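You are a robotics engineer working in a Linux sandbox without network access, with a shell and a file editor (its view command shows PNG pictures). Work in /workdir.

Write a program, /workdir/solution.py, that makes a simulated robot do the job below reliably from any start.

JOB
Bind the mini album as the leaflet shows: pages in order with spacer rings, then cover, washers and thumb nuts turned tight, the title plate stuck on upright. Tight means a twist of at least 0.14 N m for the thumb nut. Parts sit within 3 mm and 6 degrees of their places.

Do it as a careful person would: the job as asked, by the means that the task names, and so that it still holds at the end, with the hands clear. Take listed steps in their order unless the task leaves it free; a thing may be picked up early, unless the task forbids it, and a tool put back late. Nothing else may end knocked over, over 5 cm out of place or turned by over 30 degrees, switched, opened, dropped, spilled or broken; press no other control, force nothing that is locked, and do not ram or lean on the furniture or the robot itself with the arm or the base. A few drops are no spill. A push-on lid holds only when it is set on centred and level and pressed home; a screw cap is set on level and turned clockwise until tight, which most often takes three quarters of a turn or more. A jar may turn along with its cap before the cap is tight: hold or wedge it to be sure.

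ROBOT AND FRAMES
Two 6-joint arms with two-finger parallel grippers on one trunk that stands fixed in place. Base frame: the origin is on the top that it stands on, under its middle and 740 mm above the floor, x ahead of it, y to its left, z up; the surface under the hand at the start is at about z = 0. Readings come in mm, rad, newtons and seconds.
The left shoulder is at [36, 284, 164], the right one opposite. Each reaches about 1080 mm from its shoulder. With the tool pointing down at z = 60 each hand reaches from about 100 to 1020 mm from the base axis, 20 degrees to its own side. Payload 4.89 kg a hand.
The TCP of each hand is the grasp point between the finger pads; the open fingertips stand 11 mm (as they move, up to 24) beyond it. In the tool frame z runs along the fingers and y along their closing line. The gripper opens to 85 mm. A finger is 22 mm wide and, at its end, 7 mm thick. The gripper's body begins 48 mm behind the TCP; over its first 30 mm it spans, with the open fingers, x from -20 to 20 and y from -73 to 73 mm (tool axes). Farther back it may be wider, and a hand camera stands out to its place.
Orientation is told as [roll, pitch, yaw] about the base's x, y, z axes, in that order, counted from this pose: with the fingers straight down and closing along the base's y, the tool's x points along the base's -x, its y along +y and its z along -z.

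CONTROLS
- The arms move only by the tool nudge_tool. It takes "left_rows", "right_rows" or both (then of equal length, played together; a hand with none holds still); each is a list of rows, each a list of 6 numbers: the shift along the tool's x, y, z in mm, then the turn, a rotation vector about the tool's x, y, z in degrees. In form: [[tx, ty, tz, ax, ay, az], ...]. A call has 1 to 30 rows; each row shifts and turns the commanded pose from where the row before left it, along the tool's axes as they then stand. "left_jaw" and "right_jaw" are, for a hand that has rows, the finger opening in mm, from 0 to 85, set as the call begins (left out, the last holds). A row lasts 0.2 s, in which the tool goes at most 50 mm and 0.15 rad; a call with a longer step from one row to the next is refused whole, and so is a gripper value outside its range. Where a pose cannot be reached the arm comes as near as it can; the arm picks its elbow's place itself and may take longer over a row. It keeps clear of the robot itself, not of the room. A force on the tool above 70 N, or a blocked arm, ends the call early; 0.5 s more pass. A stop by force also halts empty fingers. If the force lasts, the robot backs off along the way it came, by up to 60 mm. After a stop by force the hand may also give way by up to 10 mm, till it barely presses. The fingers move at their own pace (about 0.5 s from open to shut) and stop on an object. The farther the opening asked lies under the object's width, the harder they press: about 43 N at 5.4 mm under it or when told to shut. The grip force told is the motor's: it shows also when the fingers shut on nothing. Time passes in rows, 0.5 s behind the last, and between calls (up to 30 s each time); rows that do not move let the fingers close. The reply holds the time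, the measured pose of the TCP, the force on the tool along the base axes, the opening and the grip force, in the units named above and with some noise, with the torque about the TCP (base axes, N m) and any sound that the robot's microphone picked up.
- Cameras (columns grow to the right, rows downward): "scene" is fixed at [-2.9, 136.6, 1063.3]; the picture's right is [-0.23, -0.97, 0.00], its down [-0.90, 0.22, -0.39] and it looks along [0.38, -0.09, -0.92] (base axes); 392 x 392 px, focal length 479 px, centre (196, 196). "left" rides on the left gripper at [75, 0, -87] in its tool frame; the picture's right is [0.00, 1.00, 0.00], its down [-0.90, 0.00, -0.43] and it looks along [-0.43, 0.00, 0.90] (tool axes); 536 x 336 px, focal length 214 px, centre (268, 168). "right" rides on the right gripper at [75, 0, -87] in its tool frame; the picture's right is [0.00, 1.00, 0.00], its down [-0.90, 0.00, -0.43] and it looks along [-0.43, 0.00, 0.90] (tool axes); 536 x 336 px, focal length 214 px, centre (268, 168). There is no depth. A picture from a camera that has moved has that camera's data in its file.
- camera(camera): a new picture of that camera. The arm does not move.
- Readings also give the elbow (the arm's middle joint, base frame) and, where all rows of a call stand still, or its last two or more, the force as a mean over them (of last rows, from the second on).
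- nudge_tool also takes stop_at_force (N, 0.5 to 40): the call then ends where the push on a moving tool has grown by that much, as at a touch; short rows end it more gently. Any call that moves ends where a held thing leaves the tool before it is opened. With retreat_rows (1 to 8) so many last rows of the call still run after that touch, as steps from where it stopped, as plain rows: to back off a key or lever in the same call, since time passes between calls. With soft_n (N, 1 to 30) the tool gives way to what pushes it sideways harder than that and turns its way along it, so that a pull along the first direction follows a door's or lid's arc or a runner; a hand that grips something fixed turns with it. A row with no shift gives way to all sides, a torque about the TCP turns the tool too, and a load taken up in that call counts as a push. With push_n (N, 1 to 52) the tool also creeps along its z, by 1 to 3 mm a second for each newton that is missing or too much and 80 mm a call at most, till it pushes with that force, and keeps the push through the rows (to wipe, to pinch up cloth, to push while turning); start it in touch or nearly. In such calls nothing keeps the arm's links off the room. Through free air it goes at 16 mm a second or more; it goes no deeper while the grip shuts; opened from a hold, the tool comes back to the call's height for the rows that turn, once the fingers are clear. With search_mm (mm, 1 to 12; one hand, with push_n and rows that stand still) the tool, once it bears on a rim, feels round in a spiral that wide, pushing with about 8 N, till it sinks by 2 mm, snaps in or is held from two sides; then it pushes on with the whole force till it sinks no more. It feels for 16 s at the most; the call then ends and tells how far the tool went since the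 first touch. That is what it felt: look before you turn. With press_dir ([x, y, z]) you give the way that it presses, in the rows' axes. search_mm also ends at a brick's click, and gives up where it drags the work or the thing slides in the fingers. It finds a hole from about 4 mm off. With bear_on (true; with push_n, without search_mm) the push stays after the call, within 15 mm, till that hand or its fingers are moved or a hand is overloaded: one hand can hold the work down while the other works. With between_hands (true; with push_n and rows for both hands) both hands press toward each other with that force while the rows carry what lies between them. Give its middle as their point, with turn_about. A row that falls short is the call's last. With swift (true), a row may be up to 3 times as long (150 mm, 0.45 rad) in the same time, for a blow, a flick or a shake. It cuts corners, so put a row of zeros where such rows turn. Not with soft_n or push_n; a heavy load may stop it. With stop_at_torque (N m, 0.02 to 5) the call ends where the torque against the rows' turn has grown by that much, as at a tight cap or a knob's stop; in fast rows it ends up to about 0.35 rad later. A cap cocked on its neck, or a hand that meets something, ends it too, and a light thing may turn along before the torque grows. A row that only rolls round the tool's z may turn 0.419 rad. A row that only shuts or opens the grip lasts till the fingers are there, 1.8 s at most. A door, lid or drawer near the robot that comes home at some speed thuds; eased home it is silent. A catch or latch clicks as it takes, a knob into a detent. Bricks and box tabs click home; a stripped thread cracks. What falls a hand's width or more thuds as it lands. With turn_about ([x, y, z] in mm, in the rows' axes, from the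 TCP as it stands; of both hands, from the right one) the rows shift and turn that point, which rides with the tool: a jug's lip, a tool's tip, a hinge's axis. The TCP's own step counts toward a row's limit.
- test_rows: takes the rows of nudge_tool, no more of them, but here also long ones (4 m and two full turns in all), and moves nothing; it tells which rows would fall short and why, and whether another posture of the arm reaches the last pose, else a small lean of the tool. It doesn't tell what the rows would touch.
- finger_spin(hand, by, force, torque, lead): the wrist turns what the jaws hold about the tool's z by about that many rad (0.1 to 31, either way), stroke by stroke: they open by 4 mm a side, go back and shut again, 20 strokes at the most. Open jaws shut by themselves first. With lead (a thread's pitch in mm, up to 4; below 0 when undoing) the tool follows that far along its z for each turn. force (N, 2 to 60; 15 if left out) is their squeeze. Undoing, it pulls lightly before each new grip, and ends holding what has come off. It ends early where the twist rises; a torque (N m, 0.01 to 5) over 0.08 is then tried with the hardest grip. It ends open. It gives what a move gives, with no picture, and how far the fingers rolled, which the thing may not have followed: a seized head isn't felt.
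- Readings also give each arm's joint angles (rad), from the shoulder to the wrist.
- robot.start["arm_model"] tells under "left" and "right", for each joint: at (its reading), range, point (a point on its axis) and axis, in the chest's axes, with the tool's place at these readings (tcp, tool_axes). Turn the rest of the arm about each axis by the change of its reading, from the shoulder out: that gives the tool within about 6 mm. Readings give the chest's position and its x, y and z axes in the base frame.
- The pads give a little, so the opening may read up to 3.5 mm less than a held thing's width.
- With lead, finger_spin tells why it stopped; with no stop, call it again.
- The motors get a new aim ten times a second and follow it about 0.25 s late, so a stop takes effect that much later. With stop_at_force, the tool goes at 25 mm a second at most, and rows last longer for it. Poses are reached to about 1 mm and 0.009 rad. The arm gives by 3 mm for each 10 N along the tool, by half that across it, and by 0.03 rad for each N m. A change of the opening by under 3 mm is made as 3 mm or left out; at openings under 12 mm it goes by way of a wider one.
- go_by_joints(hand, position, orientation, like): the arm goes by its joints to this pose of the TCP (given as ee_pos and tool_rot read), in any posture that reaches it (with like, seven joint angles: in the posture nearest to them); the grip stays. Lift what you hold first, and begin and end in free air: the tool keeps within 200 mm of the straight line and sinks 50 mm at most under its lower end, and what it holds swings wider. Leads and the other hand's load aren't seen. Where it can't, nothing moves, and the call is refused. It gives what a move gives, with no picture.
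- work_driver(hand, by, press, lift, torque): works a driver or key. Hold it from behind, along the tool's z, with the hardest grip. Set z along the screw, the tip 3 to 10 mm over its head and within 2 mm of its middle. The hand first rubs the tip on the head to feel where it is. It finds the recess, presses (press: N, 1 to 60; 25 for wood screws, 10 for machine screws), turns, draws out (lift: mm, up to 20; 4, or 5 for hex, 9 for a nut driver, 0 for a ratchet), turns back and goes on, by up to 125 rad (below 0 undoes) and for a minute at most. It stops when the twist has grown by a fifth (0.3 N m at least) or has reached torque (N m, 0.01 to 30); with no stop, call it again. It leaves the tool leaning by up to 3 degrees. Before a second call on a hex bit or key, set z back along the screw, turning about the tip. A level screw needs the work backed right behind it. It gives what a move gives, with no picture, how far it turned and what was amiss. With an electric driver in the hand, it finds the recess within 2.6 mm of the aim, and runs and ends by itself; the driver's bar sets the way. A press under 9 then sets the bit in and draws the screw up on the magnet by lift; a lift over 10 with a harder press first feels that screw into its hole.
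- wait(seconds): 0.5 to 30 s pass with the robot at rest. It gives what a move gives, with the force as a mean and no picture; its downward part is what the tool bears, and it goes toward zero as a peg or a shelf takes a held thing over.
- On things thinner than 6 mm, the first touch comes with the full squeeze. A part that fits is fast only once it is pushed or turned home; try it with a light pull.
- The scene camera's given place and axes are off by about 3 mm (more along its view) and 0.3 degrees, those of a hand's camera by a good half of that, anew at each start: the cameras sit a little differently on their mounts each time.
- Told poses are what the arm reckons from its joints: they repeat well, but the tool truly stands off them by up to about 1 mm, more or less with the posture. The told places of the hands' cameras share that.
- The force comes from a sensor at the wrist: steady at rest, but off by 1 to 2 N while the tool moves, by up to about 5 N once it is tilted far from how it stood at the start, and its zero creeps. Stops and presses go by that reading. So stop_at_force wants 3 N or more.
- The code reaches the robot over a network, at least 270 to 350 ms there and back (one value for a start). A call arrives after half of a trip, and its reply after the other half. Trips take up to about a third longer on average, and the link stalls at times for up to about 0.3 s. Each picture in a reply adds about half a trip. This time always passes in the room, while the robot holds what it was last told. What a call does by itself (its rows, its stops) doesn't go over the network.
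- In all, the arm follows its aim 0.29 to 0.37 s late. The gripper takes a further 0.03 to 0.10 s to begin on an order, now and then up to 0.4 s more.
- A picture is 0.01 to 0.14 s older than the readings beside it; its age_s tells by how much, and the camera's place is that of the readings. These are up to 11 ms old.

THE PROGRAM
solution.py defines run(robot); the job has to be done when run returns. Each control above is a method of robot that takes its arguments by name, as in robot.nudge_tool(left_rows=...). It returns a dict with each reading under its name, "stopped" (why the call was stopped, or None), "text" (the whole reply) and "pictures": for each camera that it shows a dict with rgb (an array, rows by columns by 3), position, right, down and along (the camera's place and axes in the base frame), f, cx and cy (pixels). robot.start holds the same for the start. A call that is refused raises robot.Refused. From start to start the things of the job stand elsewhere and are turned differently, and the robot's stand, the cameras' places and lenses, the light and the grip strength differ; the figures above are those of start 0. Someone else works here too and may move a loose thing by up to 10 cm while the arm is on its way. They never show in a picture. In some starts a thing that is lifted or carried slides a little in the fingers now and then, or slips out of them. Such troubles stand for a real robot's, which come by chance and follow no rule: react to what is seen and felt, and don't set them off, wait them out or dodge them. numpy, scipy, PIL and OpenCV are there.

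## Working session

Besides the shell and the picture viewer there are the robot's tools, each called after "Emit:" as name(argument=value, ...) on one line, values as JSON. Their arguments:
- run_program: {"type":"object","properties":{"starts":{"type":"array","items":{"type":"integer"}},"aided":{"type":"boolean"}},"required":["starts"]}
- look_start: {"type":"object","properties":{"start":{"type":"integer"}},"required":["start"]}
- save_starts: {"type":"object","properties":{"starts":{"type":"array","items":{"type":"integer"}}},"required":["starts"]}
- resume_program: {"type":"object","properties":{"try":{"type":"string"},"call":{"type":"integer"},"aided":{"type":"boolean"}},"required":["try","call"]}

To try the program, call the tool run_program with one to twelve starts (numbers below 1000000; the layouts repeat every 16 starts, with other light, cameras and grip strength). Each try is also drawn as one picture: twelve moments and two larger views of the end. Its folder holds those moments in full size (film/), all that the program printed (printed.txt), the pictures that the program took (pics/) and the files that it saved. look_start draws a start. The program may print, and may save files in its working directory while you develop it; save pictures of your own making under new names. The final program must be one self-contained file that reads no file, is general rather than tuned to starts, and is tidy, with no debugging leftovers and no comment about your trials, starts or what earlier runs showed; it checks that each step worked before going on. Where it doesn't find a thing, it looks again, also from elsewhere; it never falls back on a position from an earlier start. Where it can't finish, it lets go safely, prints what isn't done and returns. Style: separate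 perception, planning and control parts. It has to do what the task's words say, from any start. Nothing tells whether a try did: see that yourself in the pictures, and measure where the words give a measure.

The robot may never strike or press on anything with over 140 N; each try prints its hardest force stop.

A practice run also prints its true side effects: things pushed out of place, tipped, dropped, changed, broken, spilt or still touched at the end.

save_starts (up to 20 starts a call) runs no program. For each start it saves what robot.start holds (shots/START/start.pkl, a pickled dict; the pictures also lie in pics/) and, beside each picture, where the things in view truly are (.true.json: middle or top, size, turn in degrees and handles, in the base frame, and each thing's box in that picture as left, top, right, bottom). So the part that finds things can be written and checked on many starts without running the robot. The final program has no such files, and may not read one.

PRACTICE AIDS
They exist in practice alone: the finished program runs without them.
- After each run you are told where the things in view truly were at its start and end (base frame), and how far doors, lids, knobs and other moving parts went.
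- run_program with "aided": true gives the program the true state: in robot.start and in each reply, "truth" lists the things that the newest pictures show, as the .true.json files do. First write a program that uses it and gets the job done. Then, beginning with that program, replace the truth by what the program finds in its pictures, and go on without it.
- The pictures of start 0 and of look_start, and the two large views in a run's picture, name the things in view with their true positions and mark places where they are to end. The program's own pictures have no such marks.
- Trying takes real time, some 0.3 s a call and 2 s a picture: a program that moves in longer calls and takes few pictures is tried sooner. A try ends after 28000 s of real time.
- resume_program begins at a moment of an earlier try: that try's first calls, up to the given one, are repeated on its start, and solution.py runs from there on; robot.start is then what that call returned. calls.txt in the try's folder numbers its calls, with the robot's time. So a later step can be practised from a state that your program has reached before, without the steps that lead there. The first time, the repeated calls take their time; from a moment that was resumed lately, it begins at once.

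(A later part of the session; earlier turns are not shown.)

```bash
cd /workdir && cat src/c_perception.py
```

```text
# ======================================================================================
# Perception: views and the camera's mount
# ======================================================================================

COLOURS = {"wood": (0.25, 0.40), "orange": (0.72, 0.94), "green": (-0.14, 0.85), "yellow": (0.21, 0.99),
           "purple": (0.44, -0.52), "dark": (0.18, 0.04), "cream": (0.11, 0.25)}     # log(R/G), log(G/B)


@dataclass
class Calibration:
    """How a hand camera's told pose relates to the arm's readings and to where it truly sits."""
    shift: np.ndarray = field(default_factory=lambda: np.zeros(3))
    mount: Pose = field(default_factory=Pose)
    done: bool = False


class View:
    """One picture of a hand camera, with the geometry to measure in it."""

    def __init__(self, picture, tcp, jaw, calibration):
        self.rgb = np.ascontiguousarray(picture["rgb"], np.uint8)
        self.tone = self.rgb.astype(np.float32)
        self.f = picture["f"]
        self.centre = np.array([picture["cx"], picture["cy"]]) - 0.5
        self.told = Pose(picture["position"], np.column_stack([picture[k] for k in ("right", "down", "along")]))
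        self.tcp, self.jaw, self.calibration = np.array(tcp, float), jaw, calibration

    @property
    def camera(self):
        return self.told @ self.calibration.mount + self.calibration.shift

    @property
    def tool(self):
        return self.told @ CAMERA_ON_TOOL.inv() + self.calibration.shift

    def project(self, points):
        local = self.camera.inv()(points)
        return self.centre + self.f * local[..., :2] / np.maximum(local[..., 2:], 1e-3)

    def rays(self, pixels):
        """Unit directions through pixels, in the camera's own axes."""
        return unit(np.column_stack([(pixels - self.centre) / self.f, np.ones(len(pixels))]))

    def free(self):
        """Mask of the pixels that the hand itself doesn't cover."""
        mask = np.full(self.rgb.shape[:2], 255, np.uint8)
        for side in (-1, 1):
            rims = [[(x, side * y, z) for x in (-half, half) for y in (inner, outer)]
                    for z, half, inner, outer in finger_sections(self.jaw)]
            for a, b in zip(rims, rims[1:]):
                corners = np.clip(self.project(self.tool(a + b)), -4000, 4000)
                cv2.fillConvexPoly(mask, cv2.convexHull(np.int32(corners.round())), 0)
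        mask[PALM_ROW:] = 0
        return cv2.erode(mask, np.ones((3, 3), np.uint8), borderValue=0)

    def shows(self, point):
        column, row = self.project(point).round().astype(int)
        return 0 <= row < self.free.shape[0] and 0 <= column < self.free.shape[1] and self.free[row, column] > 0

    def on_plane(self, pixels, z):
        """Where the rays through pixels meet a level plane."""
        camera = self.camera
        rays = self.rays(np.asarray(pixels, float)) @ camera.R.T
        return camera.p + rays * ((z - camera.p[2]) / np.minimum(rays[:, 2], -1e-3))[:, None]

    def colours(self):
        """Number of the nearest entry of COLOURS for each pixel."""
        red, green, blue = np.moveaxis(np.log(cv2.GaussianBlur(self.tone, None, 0.8) + 12), 2, 0)
        gaps = np.array([(red - green - a) ** 2 + (green - blue - b) ** 2 for a, b in COLOURS.values()])
        is_dim = green < np.median(green[self.free > 0]) - 0.1
        gaps[list(COLOURS).index("dark")] += ~is_dim
        gaps[list(COLOURS).index("cream")] += is_dim
        return gaps.argmin(0)

    def sample(self, image, pixels, how=cv2.INTER_LINEAR):
        return cv2.remap(image, np.float32(pixels), None, how)


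def match_views(views):
    """Feature matches between all pairs of views, as (view numbers, rays) for either end."""
    sift = cv2.SIFT_create(contrastThreshold=0.015, enable_precise_upscale=True)
    found = []
    for view in views:
        grey = cv2.cvtColor(view.rgb, cv2.COLOR_RGB2GRAY)
        grey = np.uint8(np.clip(grey * (120.0 / max(np.median(grey), 20)), 0, 255))
        keys, looks = sift.detectAndCompute(grey, cv2.erode(view.free, np.ones((11, 11), np.uint8)))
        found.append((view.rays(np.array([k.pt for k in keys]).reshape(-1, 2)), looks))
    matches = []
    for i, j in itertools.combinations(range(len(views)), 2):
        (rays_i, looks_i), (rays_j, looks_j) = found[i], found[j]
        if min(len(rays_i), len(rays_j)) > 5:
            matches += [(i, j, *rays_i[a.queryIdx], *rays_j[a.trainIdx])
                        for a, b in cv2.BFMatcher().knnMatch(looks_i, looks_j, k=2) if a.distance < 0.7 * b.distance]
    matches = np.array(matches).reshape(-1, 8)
    return (matches[:, 0].astype(int), matches[:, 2:5]), (matches[:, 1].astype(int), matches[:, 5:8])


def crossing(o1, d1, o2, d2):
    """For pairs of rays: their gap, the sine of their angle, and how far along each they pass one another."""
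    normal = np.cross(d1, d2)
    sine = np.linalg.norm(normal, axis=1) + 1e-9
    range1, range2 = [(np.cross(o2 - o1, d) * normal).sum(1) / sine ** 2 for d in (d2, d1)]
    return ((o2 - o1) * normal).sum(1) / sine, sine, range1, range2


def calibrate(views):
    """Find the camera's mount that makes matched rays meet; tells whether that worked."""
    ends = match_views(views)
    places, axes = np.array([v.told.p for v in views]), np.array([v.told.R for v in views])

    def misses(x, keep):
        (o1, d1), (o2, d2) = [(places[n[keep]] + axes[n[keep]] @ x[:3],
                               np.einsum("nij,nj->ni", axes[n[keep]], rays[keep] @ spin(x[3:]).T)) for n, rays in ends]
        gap, sine, range1, range2 = crossing(o1, d1, o2, d2)
        pixels = gap / (np.hypot(range1, range2) + 1) * views[0].f
        return pixels, sine, np.minimum(range1, range2), o1[:, 2] + d1[:, 2] * range1

    x = np.zeros(6)
    for limit in (5.0, 1.0):
        pixels, sine, distance, height = misses(x, slice(None))
        keep = (abs(pixels) < limit) & (sine > 0.15) & (distance > 80) & (height > -15) & (height < 280)
        if keep.sum() < 150:
            return False
        x = least_squares(lambda y: np.r_[misses(y, keep)[0], y[:3] / 12, y[3:] / 0.02], x,
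                          loss="cauchy", f_scale=limit / 5, x_scale=[1, 1, 1, 0.004, 0.004, 0.004]).x
    calibration = views[0].calibration
    calibration.shift = calibration.shift + np.mean([v.tcp - v.tool.p for v in views], axis=0)
    calibration.mount, calibration.done = Pose(x[:3], spin(x[3:])), True
    return True


# ======================================================================================
# Perception: fitting a part's edges to pictures
# ======================================================================================

FAINT_EDGE = 0.025      # relative change per pixel below which an edge counts as grain


@dataclass(eq=False)
class Sighting:
    """A part's measured pose, and the share of each edge group that the pictures bear out."""
    kind: Kind
    pose: Pose
    shares: dict = field(default_factory=dict)
    seen: float = 0.0           # how much of the part lay in view, summed over the pictures

    @property
    def middle(self):
        return self.pose((0, 0, self.kind.size[2] / 2))

    @property
    def is_level(self):
        return self.pose.tilt < 1

    @property
    def heights(self):
        """Heights of its lowest and its highest point."""
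        reach = abs(self.pose.R[2]) * self.kind.size / 2
        reach = reach[2] + (math.hypot(*reach[:2]) if self.kind.is_round else reach[:2].sum())
        return self.middle[2] - reach, self.middle[2] + reach

    def top_at(self, point):
        """Height of its upper face at a point over it."""
        x, y, _ = self.pose.inv()(point)
        tops = [c for middle, a, b, c in self.kind.boxes if abs(x - middle) < a / 2 + 2 and abs(y) < b / 2 + 2]
        return self.pose((x, y, max(tops)))[2] if tops else self.heights[1]

    @property
    def landmarks(self):
        """The middle of its top, and of a page's holes."""
        holes = [(-self.kind.seat_x, y, self.kind.rise) for y in (-POST_Y, POST_Y) if self.kind in PAGES]
        return self.pose([(0, 0, self.kind.size[2]), *holes])

    @property
    def score(self):
        return float(np.mean(list(self.shares.values()))) if self.shares else 0.0


def measure_edges(view, kind, pose, span, skip):
    """Search across each of a part's edge samples for the picture's edge.

    Returns for the samples in view: their groups, the offsets (px), the edge strengths and how
    each offset changes with a small shift and turn of the part in its own axes.
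    """
    placed = view.camera.inv() @ pose
    edges = kind.edges_seen_from(placed.inv().p)
    local = placed(edges["point"])
    depth = np.maximum(local[:, 2:], 1.0)
    pixels = view.centre + view.f * local[:, :2] / depth
    slopes = view.f / depth[:, None] * (placed.R.T[None, :, :2] - placed.R[2][None, :, None] * (local / depth)[:, None, :2])
    along = unit(np.einsum("ni,nij->nj", edges["tangent"], slopes))
    across = along[:, ::-1] * [1, -1]
    across *= np.sign(np.einsum("ni,nij,nj->n", edges["normal"], slopes, across))[:, None]

    steps = np.arange(-math.ceil(2 * span) - 2, math.ceil(2 * span) + 3) / 2
    line = pixels[:, None] + steps[:, None] * across[:, None]
    free = view.sample(view.free, line, cv2.INTER_NEAREST) > 0
    inside = free[:, abs(steps) <= 1.5].all(1) & (edges["group"] != skip)
    left, middle, right = (view.sample(view.tone, line + s * along[:, None], cv2.INTER_CUBIC) for s in (-0.8, 0, 0.8))
    profile = (left + middle + right) / 3
    fall = profile[:, :-2] - profile[:, 2:]
    change, sideways = np.linalg.norm(fall, axis=2), np.linalg.norm(left - right, axis=2)[:, 1:-1] / 1.6
    strength = change / (np.linalg.norm(profile.mean(1), axis=1)[:, None] + 30)
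    strength *= (edges["contrast"][:, None] * fall.sum(2) >= 0) & free[:, 1:-1]

    before, here, after = strength[:, :-2], strength[:, 1:-1], strength[:, 2:]
    merit = here * (here >= before) * (here > after) / (1 + (steps[2:-2] / span) ** 2)
    pick = np.arange(len(edges)), merit.argmax(1)
    bend = np.maximum(2 * here[pick] - before[pick] - after[pick], 1e-6)
    offsets = steps[2:-2][pick[1]] + np.clip((after[pick] - before[pick]) / bend, -1, 1) / 4
    is_edge = (merit[pick] > 0) & (sideways < 0.7 * change)[:, 1:-1][pick]
    pull = np.einsum("nij,nj->ni", slopes, across)
    jacobian = np.hstack([pull, np.cross(edges["point"], pull)])
    return edges["group"][inside], offsets[inside], (here[pick] * is_edge)[inside], jacobian[inside]


def fit(kind, guess, views, slack, spans=(4, 3, 2, 2), skip=""):
    """Refine a part's pose; slack says how far it may be off along and about its own axes."""
    stiffness = 1 / np.maximum(np.r_[slack[:3], np.radians(slack[3:])], 1e-5) ** 2
    pose = guess
    if not views:
        return Sighting(kind, guess)
    for span in (*spans, 2.5):
        groups, offsets, strengths, jacobian = map(
            np.concatenate, zip(*[measure_edges(view, kind, pose, span, skip) for view in views]))
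        if len(groups) < 8:
            return Sighting(kind, guess)
        moved = guess.inv() @ pose
        moved = np.r_[moved.p, spin_vector(moved.R)]
        trust = np.clip(strengths / (3 * FAINT_EDGE), 0, 1) ** 2
        step = np.zeros(6)
        for scale in (span, span / 2, span / 3, span / 4):
            weights = trust / (1 + ((offsets - jacobian @ step) / scale) ** 2) ** 2
            step = np.linalg.solve((jacobian.T * weights) @ jacobian + np.diag(stiffness),
                                   (jacobian.T * weights) @ offsets - stiffness * moved)
        pose = pose @ Pose(step[:3], spin(step[3:]))
    tolerance = 0.8 + kind.waviness * np.linalg.norm(jacobian[:, :3], axis=1)
    agrees = (abs(offsets - jacobian @ step) < tolerance) & (strengths > FAINT_EDGE)
    shares = {str(g): float(agrees[groups == g].mean()) for g in set(groups) if (groups == g).sum() >= 6}
    return Sighting(kind, pose, shares, len(groups) / sum(map(len, kind.edges)))


# ======================================================================================
# Perception: finding things
# ======================================================================================

def is_coloured(view, names):
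    return np.float32(np.isin(view.colours, [list(COLOURS).index(name) for name in names.split()]) & (view.free > 0))


def closed(mask, width):
    return cv2.morphologyEx(mask, cv2.MORPH_CLOSE, np.ones((width, width), np.uint8))


def blobs(view, mask, size, top, leeway):
    """Places and headings of the patches in a mask that have about a size at a height."""
    for contour in cv2.findContours(mask, cv2.RETR_LIST, cv2.CHAIN_APPROX_SIMPLE)[0]:
        if cv2.contourArea(cv2.convexHull(contour)) < 30:
            continue
        (x, y), (a, b), angle = cv2.minAreaRect(np.float32(view.on_plane(contour[:, 0], top)[:, :2]))
        if abs(min(a, b) / size[0] - 0.97) < 0.33 + leeway and abs(max(a, b) / size[1] - 0.97) < 0.23 + leeway:
            yield np.array([x, y, top]), wrap(angle + (90 if a > b else 0), 180)


def colour_blobs(view, kind, top, leeway=0.0):
    """Places and headings of patches that have a kind's colour and size, or that look like the plate's title."""
    mask = closed(np.uint8(is_coloured(view, kind.colour)), 3 if kind in (PLATE, NUT) else 1)
    found = [(place, yaw * (not kind.is_round)) for place, yaw in blobs(view, mask, kind.size, top, leeway)]
    if kind is PLATE:
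        red = view.tone[..., 0]
        strokes = (red < 0.88 * closed(red, 5)) & (cv2.erode(closed(mask, 5), np.ones((3, 3), np.uint8)) > 0)
        found += blobs(view, closed(np.uint8(strokes), 5), TITLE_SIZE, top, leeway)
    return found


def plan_view(view, image, middle, half, z, how=cv2.INTER_LINEAR):
    """An image of a view, redrawn as a level square seen from above: x by columns, y by rows, 1 mm each."""
    camera = view.camera.inv()
    lens = np.array([[view.f, 0, view.centre[0]], [0, view.f, view.centre[1]], [0, 0, 1]])
    warp = lens @ np.column_stack([camera.R[:, 0], camera.R[:, 1], camera((middle[0] - half, middle[1] - half, z))])
    return cv2.warpPerspective(image, warp, (2 * half, 2 * half), flags=how | cv2.WARP_INVERSE_MAP)


def peaks(response, floor, view, middle, half, z):
    """Places of a plan's local maxima that the view doesn't see at too flat an angle."""
    rows, columns = np.nonzero((response > floor) & (response == cv2.dilate(response, np.ones((11, 11), np.uint8))))
    points = np.column_stack([middle[0] - half + columns, middle[1] - half + rows, np.full(len(rows), z)])
    return points[np.linalg.norm((points - view.camera.p)[:, :2], axis=1) < 1.6 * (view.camera.p[2] - z)]


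def dark_holes(view, middle, half, z):
    """Places where a small dark spot lies in a wood or brass coloured face."""
    light = np.log(np.maximum(plan_view(view, view.tone[..., :2].mean(2), middle, half, z, cv2.INTER_CUBIC), 0) + 12)
    light = cv2.GaussianBlur(light, None, 0.9)
    face = plan_view(view, is_coloured(view, "wood yellow cream"), middle, half, z)
    around = [np.roll(light, (round(5.2 * math.sin(a)), round(5.2 * math.cos(a))), (0, 1))
              for a in np.arange(8) * np.pi / 4]
    return peaks((np.min(around, axis=0) - light) * (cv2.blur(face, (13, 13)) > 0.7), 0.09, view, middle, half, z)


def best_views(views, point, count=5):
    """The views that show a point from nearest by."""
    return sorted((v for v in views if v.shows(point)), key=lambda v: np.linalg.norm(v.camera.p - point))[:count]


def find_board(views):
    """The board's pose, found from the back cover that is fixed on it; None if it isn't seen."""
    guesses = [flat(p - (0, 0, BACK.size[2]), yaw) @ BACK_ON_BOARD.inv()
               for view in views for p, yaw in colour_blobs(view, BACK, BOARD.size[2] + BACK.size[2])]
    fits = [fit(BOARD, guess, views, (10, 10, 0, 0, 0, 3), spans=(9, 6, 4, 2)) for guess in guesses]
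    best = max(fits, key=lambda s: s.score * min(s.seen, 0.4), default=None)
    return best.pose if best and best.score > 0.6 and best.seen > 0.25 else None


def refine_board(board, views):
    """The board's heading from its long edges, and its place from the crisper outline of the back cover."""
    board = fit(BOARD, board, views, (10, 10, 0, 0, 0, 3)).pose
    back = fit(BACK, board @ BACK_ON_BOARD, best_views(views, board.p, 8), (3, 3, 0, 0, 0, 0))
    return back.pose @ BACK_ON_BOARD.inv()


def surface_height(board, point):
    """Height of the board or of the table under a point."""
    x, y, _ = board.inv()(point)
    return board.p[2] + BOARD.size[2] * (abs(x) < BOARD.size[0] / 2 and abs(y) < BOARD.size[1] / 2)


def behind_leaflet(board, view, point):
    """Whether the leaflet, with its drawings of the parts, is what a view shows at a point."""
    eye, far = board.inv()([view.camera.p, point])
    ahead = [(p[0] - LEAFLET_FOOT) * LEAFLET_HEIGHT - p[2] * LEAFLET_RUN for p in (eye, far)]
    if ahead[0] >= 0 or ahead[1] <= 0:
        return False
    return abs((eye + (far - eye) * ahead[0] / (ahead[0] - ahead[1]))[1]) < LEAFLET_HALF_WIDTH + 3


def plate_bands(plate, views):
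    """Mean light along a plate's length in bands that lie 0.5 mm apart, from 16 mm below its middle to 16 above."""
    grid = np.stack(np.meshgrid(np.arange(-16, 16.1, 0.5), np.arange(-21, 21.1, 0.5), [PLATE.size[2]], indexing="ij"), -1)
    return sum(view.sample(view.tone, view.project(plate(grid[:, :, 0]))).mean((1, 2)) for view in views)


def is_upright(plate, views):
    """Whether the title reads upright in the plate's frame: its tall letters leave the top band lighter."""
    light = plate_bands(plate, views)
    return light[35:40].mean() > light[25:30].mean()


def fills_frame(plate, views):
    """Whether a light label lies in the frame on the dark cover, whose edges alone look much the same."""
    light = plate_bands(plate, views)
    return light[18:47].mean() > 1.4 * light[:4].mean()


def turned_upright(part, views):
    """A part's sighting with a plate's ends told apart by its title."""
    if part.kind is PLATE and not is_upright(part.pose, views):
        part.pose = part.pose @ flat((0, 0, 0), 180)
    return part


def headings(kind, yaw):
    """The headings to try for a part whose long edges run along a direction."""
    return [yaw] if kind.is_round or kind is PLATE else [yaw, yaw + 180]


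def best_of(sightings):
    return max(sightings, key=operator.attrgetter("score"))


def fit_flat_part(kind, yaw, place, floor, views):
    """Best fit of a part that lies on the floor or on a pedestal, either way round."""
    slack = (6, 6, 4, 0, 0, 0 if kind.is_round else 8)
    return turned_upright(best_of(fit(kind, flat((*place[:2], floor + lift), heading), views, slack, spans=(6, 4, 3, 2))
                                  for lift in (PEDESTAL, 0) for heading in headings(kind, yaw)), views)


def turned_over(kind, pose):
    return pose @ Pose((0, 0, kind.size[2]), turn("x", 180))


def fit_lying_disc(place, floor, views):
    """Best fit of a ring or a nut that lies on one of its faces with its hole at a place."""
    pose = flat((*place[:2], floor))
    return best_of(fit(kind, guess, views, (3, 3, 3, 0, 0, 0))
                   for kind, guess in ((RING, pose), (NUT, pose), (NUT, turned_over(NUT, pose))))


def fit_stray(kind, yaw, place, views):
    """Best fit of a part that may lean any way, with its middle, or a ring's hole, near a place."""
    tilts = {RING: (45, 90), NUT: (45, 90, 135, 180)}.get(kind, (18,))
    leans = [np.eye(3)] + [turn("z", toward) @ turn("y", tilt) @ turn("z", -toward)
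                           for tilt in tilts for toward in range(0, 360, 40 if tilt == 90 else 60)]
    swivel = 8 * (not kind.is_round)
    origin = Pose((0, 0, -{RING: 8, NUT: 7, PLATE: 6}.get(kind, 3)))
    fits = [fit(kind, Pose(place, lean @ turn("z", heading)) @ origin, views, (5, 5, 5, 25, 25, swivel), spans=(5, 3))
            for lean in leans for heading in headings(kind, yaw)]
    best = best_of(fit(kind, s.pose, views, (3, 3, 3, 15, 15, swivel)) for s in sorted(fits, key=lambda s: -s.score)[:4])
    if kind.tilt(best.pose) < (10 if kind.is_round else 2.5):
        level = flat(best.middle - (0, 0, kind.size[2] / 2), best.pose.yaw)
        best = fit(kind, level, views, (3, 3, 3, 0, 0, swivel))
    elif kind.tilt(best.pose) < best.pose.tilt:
        best.pose = turned_over(kind, best.pose)
    return turned_upright(best, views)


def fit_again(part, views, spans=(4, 3, 2, 2)):
    """A part's pose measured anew near where it was seen; two views also tell which way up a lying nut is."""
    kind, lean = part.kind, 10 * (1 < part.pose.tilt < 179)
    guesses = [part.pose] + [turned_over(kind, part.pose)] * (kind is NUT and not lean and len(views) > 1)
    return best_of(fit(kind, guess, views, (4, 4, 1 + lean / 5, lean, lean, 4 * (not kind.is_round)), spans)
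                   for guess in guesses)


def fit_in_hand(kind, hold, view):
    """Where a held part sits in the tool's frame, given about where it should."""
    part = fit(kind, view.tool @ hold, [view], (2, 2, 0, 0, 0, 0 if kind.is_round else 0.5), spans=(5, 3, 2, 2))
    part.pose = view.tool.inv() @ part.pose
    return part


def covers(sighting, point, margin=2.0):
    """Whether a point lies over a part's footprint."""
    x, y, _ = flat(sighting.middle, sighting.pose.yaw).inv()(point)
    size = sighting.kind.size
    if sighting.kind.is_round:
        return math.hypot(x, y) < size[0] / 2 + margin
    return abs(x) < size[0] / 2 + margin and abs(y) < size[1] / 2 + margin


def is_sure(sighting, least=0.6):
    return sighting.score > least and sighting.seen > 0.6 and min(sighting.shares.values()) > least - 0.2


def clusters(points, reach=5.0):
    """Middles and sizes of the groups that points form, the largest first."""
    groups = []
    for near in sorted(np.linalg.norm(points[:, None] - points, axis=2) < reach, key=lambda row: -row.sum()):
        middle = points[near].mean(0)
        if all(np.linalg.norm(middle - other) > reach for other, _ in groups):
            groups.append((middle, near.sum()))
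    return groups


class Search:
    """A search for loose parts in some views of a square around a point, apart from the known things."""

    def __init__(self, views, board, middle, half, known):
        self.views, self.board, self.middle, self.half = views, board, middle, half
        self.known, self.found = list(known), []
        self.top = board.p[2] + BOARD.size[2]

    def witnesses(self, point):
        return best_views([v for v in self.views if not behind_leaflet(self.board, v, point)], point)

    def is_new(self, point, may_lie_on_top=False):
        return max(abs(point[:2] - self.middle[:2])) < self.half and not any(
            covers(s, point) and not (may_lie_on_top and point[2] > s.top_at(point) + 0.5) for s in self.known + self.found)

    def accept(self, sightings, least, may_lie_on_top=False):
        for sighting in sorted(sightings, key=lambda s: -s.score):
            if is_sure(sighting, least) and self.is_new(sighting.middle, may_lie_on_top):
                self.found.append(sighting)

    def fits(self, fit_part, places):
        return [fit_part(p, surface_height(self.board, p), self.witnesses(p))
                for p in places if self.is_new(p) and self.witnesses(p)]

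    def marks(self, kind, z, leeway=0.0):
        """Eyes, spots on a level plane and headings of what looks like a kind's colour, or a ring's hole."""
        for view in self.views:
            spots = (colour_blobs(view, kind, z, leeway) if kind.colour else
                     [(spot, 0.0) for spot in dark_holes(view, self.middle, self.half + 20, z)])
            yield from ((view.camera.p, spot, yaw) for spot, yaw in spots
                        if not behind_leaflet(self.board, view, spot - (0, 0, z)))

    def find_flat_parts(self, kind):
        for _, spot, yaw in self.marks(kind, self.top + PEDESTAL / 2 + kind.rise):
            self.accept(self.fits(functools.partial(fit_flat_part, kind, yaw), [spot]), 0.55)

    def find_lying_discs(self):
        holes = [eye + (spot - eye) * (surface_height(self.board, spot) + 9 - eye[2]) / (spot - eye)[2]
                 for eye, spot, _ in self.marks(RING, self.top + 5) if self.is_new(spot)]
        places = [place for place, votes in clusters(np.reshape(holes, (-1, 3)))[:80] if len(self.witnesses(place)) <= 3 * votes]
        self.accept(self.fits(fit_lying_disc, places), 0.6)

    def is_explained(self, eye, spot):
        """Whether a line of sight meets the middle or a hole of a known part."""
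        marks = np.concatenate([s.landmarks for s in self.known + self.found])
        return np.linalg.norm(np.cross(marks - eye, unit(spot - eye)), axis=1).min() < 4.5

    def find_strays(self, kind):
        """Parts that lean, stand on their rim or lie on other things, from where the rays to their marks meet."""
        marks = [mark for mark in self.marks(kind, self.top + 10, leeway=0.35) if not self.is_explained(*mark[:2])]
        eyes, spots = np.reshape([mark[:2] for mark in marks], (-1, 2, 3)).transpose(1, 0, 2)
        rays, (i, j) = unit(spots - eyes), np.triu_indices(len(marks), 1)
        gap, sine, along, _ = crossing(eyes[i], rays[i], eyes[j], rays[j])
        points, reach = eyes[i] + rays[i] * along[:, None], 5.0 if kind.is_round else 12.0
        points = points[(abs(gap) < 0.4 * reach) & (sine > 0.15) & (points[:, 2] > 0) & (points[:, 2] < STUD_TOP + 25)]
        groups = sorted(clusters(points, reach), key=lambda group: group[0][2] / 8 - group[1])
        places = [p for p, _ in groups if self.is_new(p, True) and len(self.witnesses(p)) > 1][:40 if kind.is_round else 8]
        fits = [fit_stray(kind, min(marks, key=lambda m: apart(m[1], p))[2], p, self.witnesses(p)) for p in places]
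        self.accept([s for s in fits if s.heights[0] > surface_height(self.board, s.middle) - 6],
                    0.78 if kind is PLATE else 0.6, True)

    def run(self, kinds, strays):
        """The parts of some kinds that lie as they were laid out, or else the strays."""
        for kind in kinds:
            if strays:
                self.find_strays(kind)
            elif not isinstance(kind, Cylinder):
                self.find_flat_parts(kind)
        if not strays and (RING in kinds or NUT in kinds):
            self.find_lying_discs()
        return self.found
```

```bash
cd /workdir && cat src/e_control.py; cat dev/hooks.py; cat dev/drop.py; cat dev/mkresume.py; ls dev; ls; ls runs 2>/dev/null | tail -12
```

```text
# ======================================================================================
# Control: one arm
# ======================================================================================

STILL = [0.0] * 6
MOST_ROWS = 30
ROOMY_X = 540.0     # a hand that is nearer than this has free air over it
GIVE = 0.25         # mm that the arm yields along the tool for each newton


class Mishap(Exception):
    """Something went wrong that another attempt may mend."""


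class Arm:
    """Moves an arm through poses of the base frame, keeping track of its commanded pose."""

    def __init__(self, robot, side):
        self.robot, self.side, self.reply = robot, side, robot.start
        self.aim = self.pose
        self.calibration = Calibration()

    def reading(self, name):
        return self.reply[f"{self.side}_{name}"]

    @property
    def pose(self):
        return Pose(self.reading("ee_pos"), Rotation.from_euler("xyz", self.reading("tool_rot")).as_matrix() @ FINGERS_DOWN)

    @property
    def opening(self):
        return self.reading("gripper_width")

    def look(self):
        picture = self.robot.camera(camera=self.side)["pictures"][self.side]
        return View(picture, self.pose.p, self.opening, self.calibration)

    def rows_along(self, path, step=45.0, swing=0.13):
        """Rows that lead through poses in straight lines; large turns go by way of yaw 0, not of 180."""
        rows, start = [], self.aim
        for goal in path:
            halfway = [tool((start.p + goal.p) / 2, (start.yaw + goal.yaw) / 2)] * (abs(start.yaw - goal.yaw) > 150)
            for end in halfway + [goal]:
                shift, twist = start.R.T @ (end.p - start.p), spin_vector(start.R.T @ end.R)
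                count = math.ceil(max(np.linalg.norm(shift) / step, np.linalg.norm(twist) / swing) - 1e-6)
                rows += [np.r_[spin(twist * i / count).T @ shift / count, np.degrees(twist) / count].tolist()
                         for i in range(count)]
                start = end
        return rows or [STILL]

    def can_reach(self, *path):
        try:
            reply = self.robot.test_rows(**{f"{self.side}_rows": self.rows_along(path, 400, 1.5)})
        except self.robot.Refused:
            return False
        return "every row is in reach" in reply["text"]

    def play(self, rows, jaw=None, **options):
        """Run rows; gives the reason if they were stopped."""
        if jaw is not None:
            options[f"{self.side}_jaw"] = float(np.clip(jaw, 0, 85))
        for n in range(0, len(rows), MOST_ROWS):
            self.reply = self.robot.nudge_tool(**{f"{self.side}_rows": rows[n:n + MOST_ROWS]}, **options)
            if self.reply["stopped"]:
                break
        return self.reply["stopped"]

    def give_up_move(self, reason):
        self.aim = self.pose
        raise Mishap(f"the {self.side} arm stopped: {reason}")

    def move(self, *path, jaw=None, step=45.0):
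        """Go through poses where nothing is to be touched."""
        goal = path[-1]
        for way in (path, [goal]):
            stop = self.play(self.rows_along(way, step) + [STILL], jaw)
            error, twist = self.pose.p - goal.p, spin_vector(self.pose.R @ goal.R.T)
            miss = max(*abs(error), *abs(twist) * 100)
            if stop or not 3 < miss < 8 or np.linalg.norm(self.reading("ft_force")) > 7:
                break
            self.aim = self.pose
        if stop or miss > 3:
            self.give_up_move(stop or "it fell short")
        gain = 0.2 * (np.linalg.norm(self.reading("ft_force")) < 2.5)
        self.aim = Pose(goal.p + gain * error, spin(gain * twist) @ goal.R)

    def feel(self, goal, step, force):
        """Go straight toward a pose, by steps that set the pace; tells whether something was touched."""
        stop = self.play(self.rows_along([goal], step), stop_at_force=force)
        if stop and "as much" not in stop:
            self.give_up_move(stop)
        self.aim = self.pose if stop else goal
        return bool(stop)

    def lower(self, z, step=0.6, force=3.0):
        """Feel down to a height; tells whether something was touched."""
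        start = self.aim
        is_touching = z <= start.p[2] and self.feel(start.at_height(z), step, force)
        self.aim = start.at_height(self.aim.p[2])
        return is_touching

    def rise(self, z):
        """Get up to a height from a pose that may be close under the pinboard, or behind the leaflet's top."""
        for _ in range(4):
            if self.aim.p[0] < ROOMY_X or not self.feel(self.aim + (-45, 0, 0), 5, 5):
                break
            self.feel(self.aim + (3, 0, 15), 5, 5)
        self.move(self.aim.at_height(max(z, self.aim.p[2])))

    def set_jaw(self, opening):
        if self.play([STILL] * 3, opening):
            self.aim = self.pose

    def push(self, rows, force):
        """Run rows that end where they began while bearing down with a force."""
        stop = self.play(rows, push_n=force)
        if stop:
            self.give_up_move(stop)
        self.aim = self.aim.at_height(self.pose.p[2] - GIVE * force)

    def bear_down(self, depth):
        """Press for a while by aiming under the surface that the tool touches; gives the force."""
        deep = self.aim + (0, 0, -depth)
        stop = self.play(self.rows_along([deep], 0.8) + [STILL] * 14)
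        if stop:
            self.give_up_move(stop)
        self.aim = deep
        return self.reading("ft_force")[2]

    def weigh(self):
        """The downward force on the tool at rest."""
        self.play([STILL] * 4)
        return -self.reading("ft_force")[2]

    def spin(self, pitch, home):
        """Turn a nut clockwise stroke by stroke, then the open hand back to a pose; tells whether the twist rose."""
        self.reply = self.robot.finger_spin(hand=self.side, by=31, force=15, torque=0.2, lead=pitch)
        stop, wound = self.reply["stopped"], 90 - wrap(self.pose.yaw + 90)
        self.play([[0, 0, 0, 0, 0, -wound / 15]] * 15)
        self.aim = self.pose
        self.move(home)
        return bool(stop)


# ======================================================================================
# Control: handling the parts
# ======================================================================================

FIRM_GRIP = 16.0
WIGGLE_RADII = (1.2, 1.6, 2.2, 2.8, 1.6, 3.4, 2.2, 1.2)
SEAT_LEEWAY = 1.1
ASTRIDE = 12.0      # opening at which the fingertips stand on either side of a post
THREAD_PITCH = 0.8
BEARING_TWIST, FINAL_TWIST = 0.16, 0.25     # N m
STICKING_DEPTH, LEAST_STICKING_FORCE = 7.0, 8.0


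def is_gripping(arm, kind):
    return abs(arm.opening - kind.grip_width) < 2


def take(arm, grasp):
    """Lower the open fingers around a part, close them and check that it is between them."""
    pose, kind = grasp.pose, grasp.part.kind
    arm.move(pose + (0, 0, kind.size[2] + 8))
    if arm.lower(pose.p[2], step=2.0, force=5) and arm.aim.p[2] > pose.p[2] + 1:
        raise Mishap("the fingers met something on their way down")
    if kind is PLATE:
        arm.set_jaw(kind.grip_width + 4)
    for squeeze in kind.squeezes:
        arm.set_jaw(kind.grip_width - squeeze)
        if arm.reading("grip_force") > FIRM_GRIP:
            break
    if not is_gripping(arm, kind):
        arm.set_jaw(grasp.opening)
        raise Mishap("the fingers didn't close on it")
    grasp.miss = pose.inv()(arm.pose.p) * (1, 0, 1)


def let_go(arm, kind):
    arm.set_jaw(kind.grip_width + 8)
    arm.move(arm.aim @ Pose((0, 0, -25)))


def wiggle(arm, radius):
    """Circle under a light push, so that a part caught on a post's end or shoulder drops over it."""
    t = np.arange(21)
    spiral = np.minimum(t / 18 * radius, (20 - t) / 2)[:, None] * np.column_stack([np.cos(0.9 * t), np.sin(0.9 * t)])
    arm.push([[*shift, 0, 0, 0, 0] for shift in np.diff(spiral, axis=0).tolist()], 2.5)


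def check_grip(arm, kind):
    if not is_gripping(arm, kind):
        raise Mishap("it has left the fingers")


def slide_on(arm, kind, ledges, seat):
    """Lower the held part over the posts, past ledges that it may catch on, to its seat; all are TCP heights."""
    weight, leeway = arm.weigh(), SEAT_LEEWAY
    for radius in WIGGLE_RADII:
        any(arm.lower(z + 2.5, step=2.5, force=5) or arm.lower(z - 3.5) for z in (*ledges, seat))
        check_grip(arm, kind)
        gap = arm.aim.p[2] - seat
        if gap < leeway:
            return
        leeway += 0.9 * (gap < 4)
        wiggle(arm, radius)
    caught = arm.aim
    arm.move(caught + (0, 0, 4))
    if arm.weigh() - weight < 0.8:
        raise Mishap("it doesn't slide down the posts")
    arm.lower(caught.p[2])      # the album hangs on it, so it has taken hold


def rub_down(arm, pose):
    """Rub down what has caught on a post, with the fingertips astride it; at a pose they meet it when it is seated."""
    for radius in WIGGLE_RADII[:3]:
        if not arm.lower(pose.p[2] - 1, step=1.2) or arm.aim.p[2] < pose.p[2] + SEAT_LEEWAY:
            return
        wiggle(arm, radius)


def twist(arm, pose, torque):
    """Grip a nut hard and give it one slow stroke; tells whether the twist rose to a torque."""
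    arm.move(pose @ Pose(R=turn("z", -30)), jaw=NUT.grip_width + JAW_ROOM)
    arm.set_jaw(0)
    stop = arm.play([[0, 0, 0, 0, 0, 2.0]] * MOST_ROWS, stop_at_torque=torque) if is_gripping(arm, NUT) else None
    arm.aim = arm.pose
    arm.set_jaw(NUT.grip_width + JAW_ROOM)
    return "torque grew" in (stop or "")


def tighten(arm, pose):
    """Turn a nut till it bears, and on to the final twist or as far as the pads hold; tells whether it bore."""
    if not any(twist(arm, pose, BEARING_TWIST) for _ in range(3)):
        return False
    twist(arm, pose, FINAL_TWIST)
    return True


def press_on(arm, point, yaw):
    """Press on a point with one corner of the shut fingertips, since a light part can cling to their flat ends."""
    tip, half, _, edge = finger_sections(0)[0]
    pose = tool(point, yaw, lean=20, roll=20) @ Pose((-half, edge, -tip))
    arm.move(pose + (0, 0, 15), jaw=0)
    is_pressed = arm.lower(pose.p[2] + 2, step=2.5) or arm.lower(pose.p[2] - 7)
    is_pressed = is_pressed and arm.bear_down(STICKING_DEPTH) > LEAST_STICKING_FORCE
    arm.move(pose + (0, 0, 3), step=1.0)
    if not is_pressed:
        raise Mishap("it wasn't felt under the fingertip")


# ---- development hooks ----
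import pickle as _pk, builtins as _bi, traceback as _tb, time as _time
np.set_printoptions(suppress=True, linewidth=250, precision=2)
_f = open('log.txt', 'w'); _D = []; _J = {}
def LOG(*a): _bi.print(f"[{_J.get('t',0):6.1f}]", *a, file=_f, flush=True)
def print(*a):
    LOG('>>', *a)
    if not str(a[0]).startswith('bound'): _bi.print(*a)
def _extra(o): return [l[:110] for l in o['text'].split('\n') if not l.startswith(('head pan', 'time_s', 'left', 'right', 'chest', 'hardest', 'stops so'))]
def _state(a): return f"{a.side[0]} p{a.pose.p} aim{a.aim.p} yaw {a.pose.yaw:.1f} F{a.reading('ft_force')} Tz {a.reading('torque')[2]} w {a.opening} g {a.reading('grip_force')}"
def _wrap(owner, name, after):
    old = getattr(owner, name) if owner else globals()[name]
    def new(*a, **k):
        r = old(*a, **k); after(r, *a, **k); return r
    setattr(owner, name, new) if owner else globals().__setitem__(name, new)
def _look(self):
    o = self.robot.camera(camera=self.side); p = o['pictures'][self.side]
    v = View(p, self.pose.p, self.opening, self.calibration); v.truth = o.get('truth', []); v.n = len(_D)
    c = self.calibration
    _D.append(dict(side=self.side, pic=p, truth=v.truth, jaw=self.opening, tool=(self.pose.p, self.pose.R), t=_J.get('t'), cal=(c.shift, c.mount.p, c.mount.R), tag=_tb.extract_stack()[-2].name))
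    if c.done and np.abs(v.tcp - v.tool.p).max() > 0.8: LOG('shift', v.n, v.tcp - v.tool.p)
    return v
Arm.look = _look
def _played(r, a, rows, jaw=None, **k):
    _J['t'] = a.reply['time_s']; e = [l for l in _extra(a.reply) if 'as much' not in l]
    if e: LOG('   text', _state(a), e)
_wrap(Arm, 'play', _played)
_wrap(Arm, 'lower', lambda r, a, z, **k: r and LOG(f'   touch to {z:.1f}', _state(a)))
_wrap(Arm, 'push', lambda r, a, rows, f: LOG(f'   push {f}', _state(a)))
_wrap(Arm, 'bear_down', lambda r, a, d: LOG(f'   bear {r}', _state(a)))
_wrap(Arm, 'spin', lambda r, a, p, h: LOG('   spin', r))
_wrap(Arm, 'weigh', lambda r, a: LOG('   weigh', r))
_wrap(None, 'take', lambda r, a, g: LOG('   took', g.part.kind.name, f'shift {g.shift}', _state(a), 'want', g.pose.p))
_wrap(None, 'calibrate', lambda r, V: LOG('calibrate', r, len(V), V[0].calibration.shift, V[0].calibration.mount.p, np.degrees(spin_vector(V[0].calibration.mount.R))))
def _true(V, p):
    T = [t for v in V[-1:] for t in v.truth if np.linalg.norm(np.array(t['centre']) - p) < 9]
    return [(t['name'][-4:], t['centre'], t['yaw'], t['tilt']) for t in T]
def _s(s): return f"{s.kind.name} {s.middle} yaw {s.pose.yaw:.1f} tilt {s.pose.tilt:.0f} { {k: round(v, 2) for k, v in sorted(s.shares.items())} } seen {s.seen:.1f}"
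_wrap(None, 'fit_again', lambda r, p, V, *a: LOG(f'   again #{V[-1].n}', _s(r), 'moved', r.middle - p.middle, _true(V, r.middle)))
def _inhand(r, k, h, v):
    _D[v.n]['hold'] = (k.name, h.p, h.R)
    LOG(f'   inhand #{v.n}', k.name, r.pose.p - h.p, f'{np.degrees(spin_vector(h.R.T @ r.pose.R))[2]:.2f}', {k: round(v, 2) for k, v in r.shares.items()}, f'{r.seen:.2f}', (v.tool @ r.pose)((0, 0, k.size[2] / 2)), _true([v], (v.tool @ h).p))
_wrap(None, 'fit_in_hand', _inhand)
_fit = fit
def fit(kind, guess, views, slack, spans=(4, 3, 2, 2), skip=""):
    r = _fit(kind, guess, views, slack, spans, skip)
    if skip:
        LOG(f'   seated #{views[-1].n}', _s(r), 'off', r.pose.p - guess.p, _true(views, r.middle))
        _D[views[-1].n].setdefault('seated', []).append((kind.name, guess.p, guess.R))
    return r
_wrap(Job, 'take_stock', lambda r, j, *a: LOG('stock', [(p.kind.name[-4:], *map(int, p.middle), round(p.score, 2), int(p.pose.tilt)) for p in j.layout.loose], 'missing', [k.name for k in j.missing_kinds()]))
_wrap(None, 'twist', lambda r, a, p, t: LOG('   twist', t, r, f'turned {30 - a.aim.yaw:.0f}'))
_run = run
def run(robot):
    try: _run(robot)
    except Exception:
        LOG(_tb.format_exc()); raise
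    finally:
        for d in _D: d['pic'] = dict(d['pic'], rgb=cv2.imencode('.png', np.uint8(d['pic']['rgb']))[1])
        _pk.dump(_D, open('views.pkl', 'wb')); LOG('end, cpu', _time.process_time())


class _Proxy:
    """Counts and logs the calls."""
    def __init__(self, robot): self._r = robot; self.n = _J.get('call0', 0); self.f = open('full.txt', 'w')
    def __getattr__(self, name):
        x = getattr(self._r, name)
        if name in ('start', 'Refused'): return x
        def call(**k):
            self.n += 1
            try: o = x(**k)
            except Exception as e:
                LOG('refused', name, str(e)[:200]); raise
            s = k.get('hand') or ('left' if 'left_rows' in k else 'right' if 'right_rows' in k else None)
            if name == 'test_rows':
                if 'every row is in reach' not in o['text']: _bi.print(self.n, 'test', s, o['text'][:200].replace('\n', ' '), file=self.f)
            elif s:
                _bi.print(self.n, o['time_s'], name[:6], s[0], len(k.get(s + '_rows', [])), {a: b for a, b in k.items() if 'rows' not in a and a != 'hand'}, o[s + '_ee_pos'], o[s + '_tool_rot'], o[s + '_ft_force'], o[s + '_gripper_width'], o[s + '_grip_force'], [l[:70] for l in _extra(o)], file=self.f, flush=True)
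            return o
        return call
def _plain(o, memo):
    if id(o) in memo: return ('ref', id(o))
    if isinstance(o, Kind): return ('kind', o.name)
    if isinstance(o, _Proxy): return ('robot',)
    if isinstance(o, (list, tuple)): return ('seq', type(o).__name__, [_plain(x, memo) for x in o])
    if isinstance(o, dict): return ('dict', {k: _plain(x, memo) for k, x in o.items() if k not in ('pictures', 'truth', 'arm_model')})
    if type(o).__name__ in globals() and hasattr(o, '__dict__') and type(o).__module__ == Pose.__module__:
        memo[id(o)] = o; return ('obj', id(o), type(o).__name__, {k: _plain(x, memo) for k, x in o.__dict__.items()})
    return ('raw', o)
def _unplain(d, memo, robot):
    t = d[0]
    if t == 'ref': return memo[d[1]]
    if t == 'kind': return next(k for k in LOOSE_KINDS + [BACK, BOARD] if k.name == d[1])
    if t == 'robot': return robot
    if t == 'seq': return (list if d[1] == 'list' else tuple)(_unplain(x, memo, robot) for x in d[2])
    if t == 'dict': return {k: _unplain(x, memo, robot) for k, x in d[1].items()}
    if t == 'raw': return d[1]
    o = memo[d[1]] = object.__new__(globals()[d[2]])
    for k, x in d[3].items(): setattr(o, k, _unplain(x, memo, robot))
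    return o
_S = {}
def _checkpoint(name):
    old = getattr(Job, name)
    def new(j, *a):
        n = j.arm.robot.n; _S[n] = _plain(j, {}); LOG(f'== {name} call {n}', *a)
        _pk.dump(_S, open('states.pkl', 'wb'))
        return old(j, *a)
    setattr(Job, name, new)
for _n in ('bind', 'recover'): _checkpoint(_n)
_fw = Job.find_workplace
Job.find_workplace = lambda j: None if '_RESUME' in globals() else _fw(j)
_init = Job.__init__
def _job_init(j, robot):
    if '_RESUME' in globals():
        import base64, zlib
        _J['call0'], d = _pk.loads(zlib.decompress(base64.b64decode(_RESUME)))
        p = _Proxy(robot); _init(j, p) if 'left_ee_pos' in robot.start else None
        old = _unplain(d, {}, p).__dict__
        j.__dict__.update(old)
        for a in (j.arm, j.other):
            if a.side + '_ee_pos' in robot.start:
                if np.linalg.norm(np.array(robot.start[a.side + '_ee_pos']) - a.pose.p) > 2:
                    LOG('REPLAY DIFFERS', a.side); a.reply = robot.start; a.aim = a.pose
        if '_FIX' in globals(): _FIX(j)
    else: _init(j, _Proxy(robot))
Job.__init__ = _job_init

import random as _random
_P = {'spacer ring': 0.12, 'cover': 0.4, 'washer': 0.3, 'thumb nut': 0.45, 'title plate': 0.5}
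_put_on = Job.put_on
def _dropping(j, step):
    arm = j.arm
    if 'rng' not in _J: _J['rng'] = _random.Random(int(abs(arm.robot.start['left_ee_pos'][0] * 977))); _J['done'] = set()
    rng = _J['rng']
    if id(step) not in _J['done'] and rng.random() < _P.get(step.kind.name, 0.2):
        _J['done'].add(id(step))
        goal = (j.album @ step.seat @ j.grasp.hold.inv()).at_height(TRAVEL_HEIGHT)
        rows = arm.rows_along(j.layout.route(arm.aim, goal))
        k = rng.randint(1, len(rows))
        arm.play(rows[:k])
        LOG('DROP', step, f'row {k}/{len(rows)}', arm.pose.p)
        arm.play((rows[k:] + [STILL] * 2)[:2], step.kind.grip_width + 6)
        arm.set_jaw(step.kind.grip_width - step.kind.squeezes[-1])
        arm.give_up_move('dropped for a test')
    _J['done'].add(id(step))
    return _put_on(j, step)
Job.put_on = _dropping
import sys,pickle,base64,zlib
S=pickle.load(open(f'/workdir/runs/{sys.argv[1]}/states.pkl','rb'));n=int(sys.argv[2])
open('/workdir/dev/resume.py','w').write('\n_RESUME = %r\n'%base64.b64encode(zlib.compress(pickle.dumps((n,S[n])))))
avg.pkl
ba.py
base.py
cal.pkl
collect.py
crop.py
data.py
drop.py
ed.py
ev_survey.py
exp1.py
exp2.py
fixl.py
fixold.py
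gap.py
hooks.py
lg.sh
lib.py
mis.sh
mkresume.py
mont.py
resume.py
show.py
stat.py
t1.py
t10.py
t11.py
t12.py
t13.py
t14.py
t15.py
t16.py
t2.py
t3.py
t4.py
t5.py
t6.py
t7.py
t8.py
t9.py
x.py
x1.py
x2.py
x_tilt.py
build.sh
dev
pics
runs
shots
solution.py
src
src_039
start0
view
051_start59
056_start1025
056_start1056
056_start51
057_start1000
057_start1001
057_start1002
057_start1003
057_start1004
057_start1005
057_start1006
057_start1007
```

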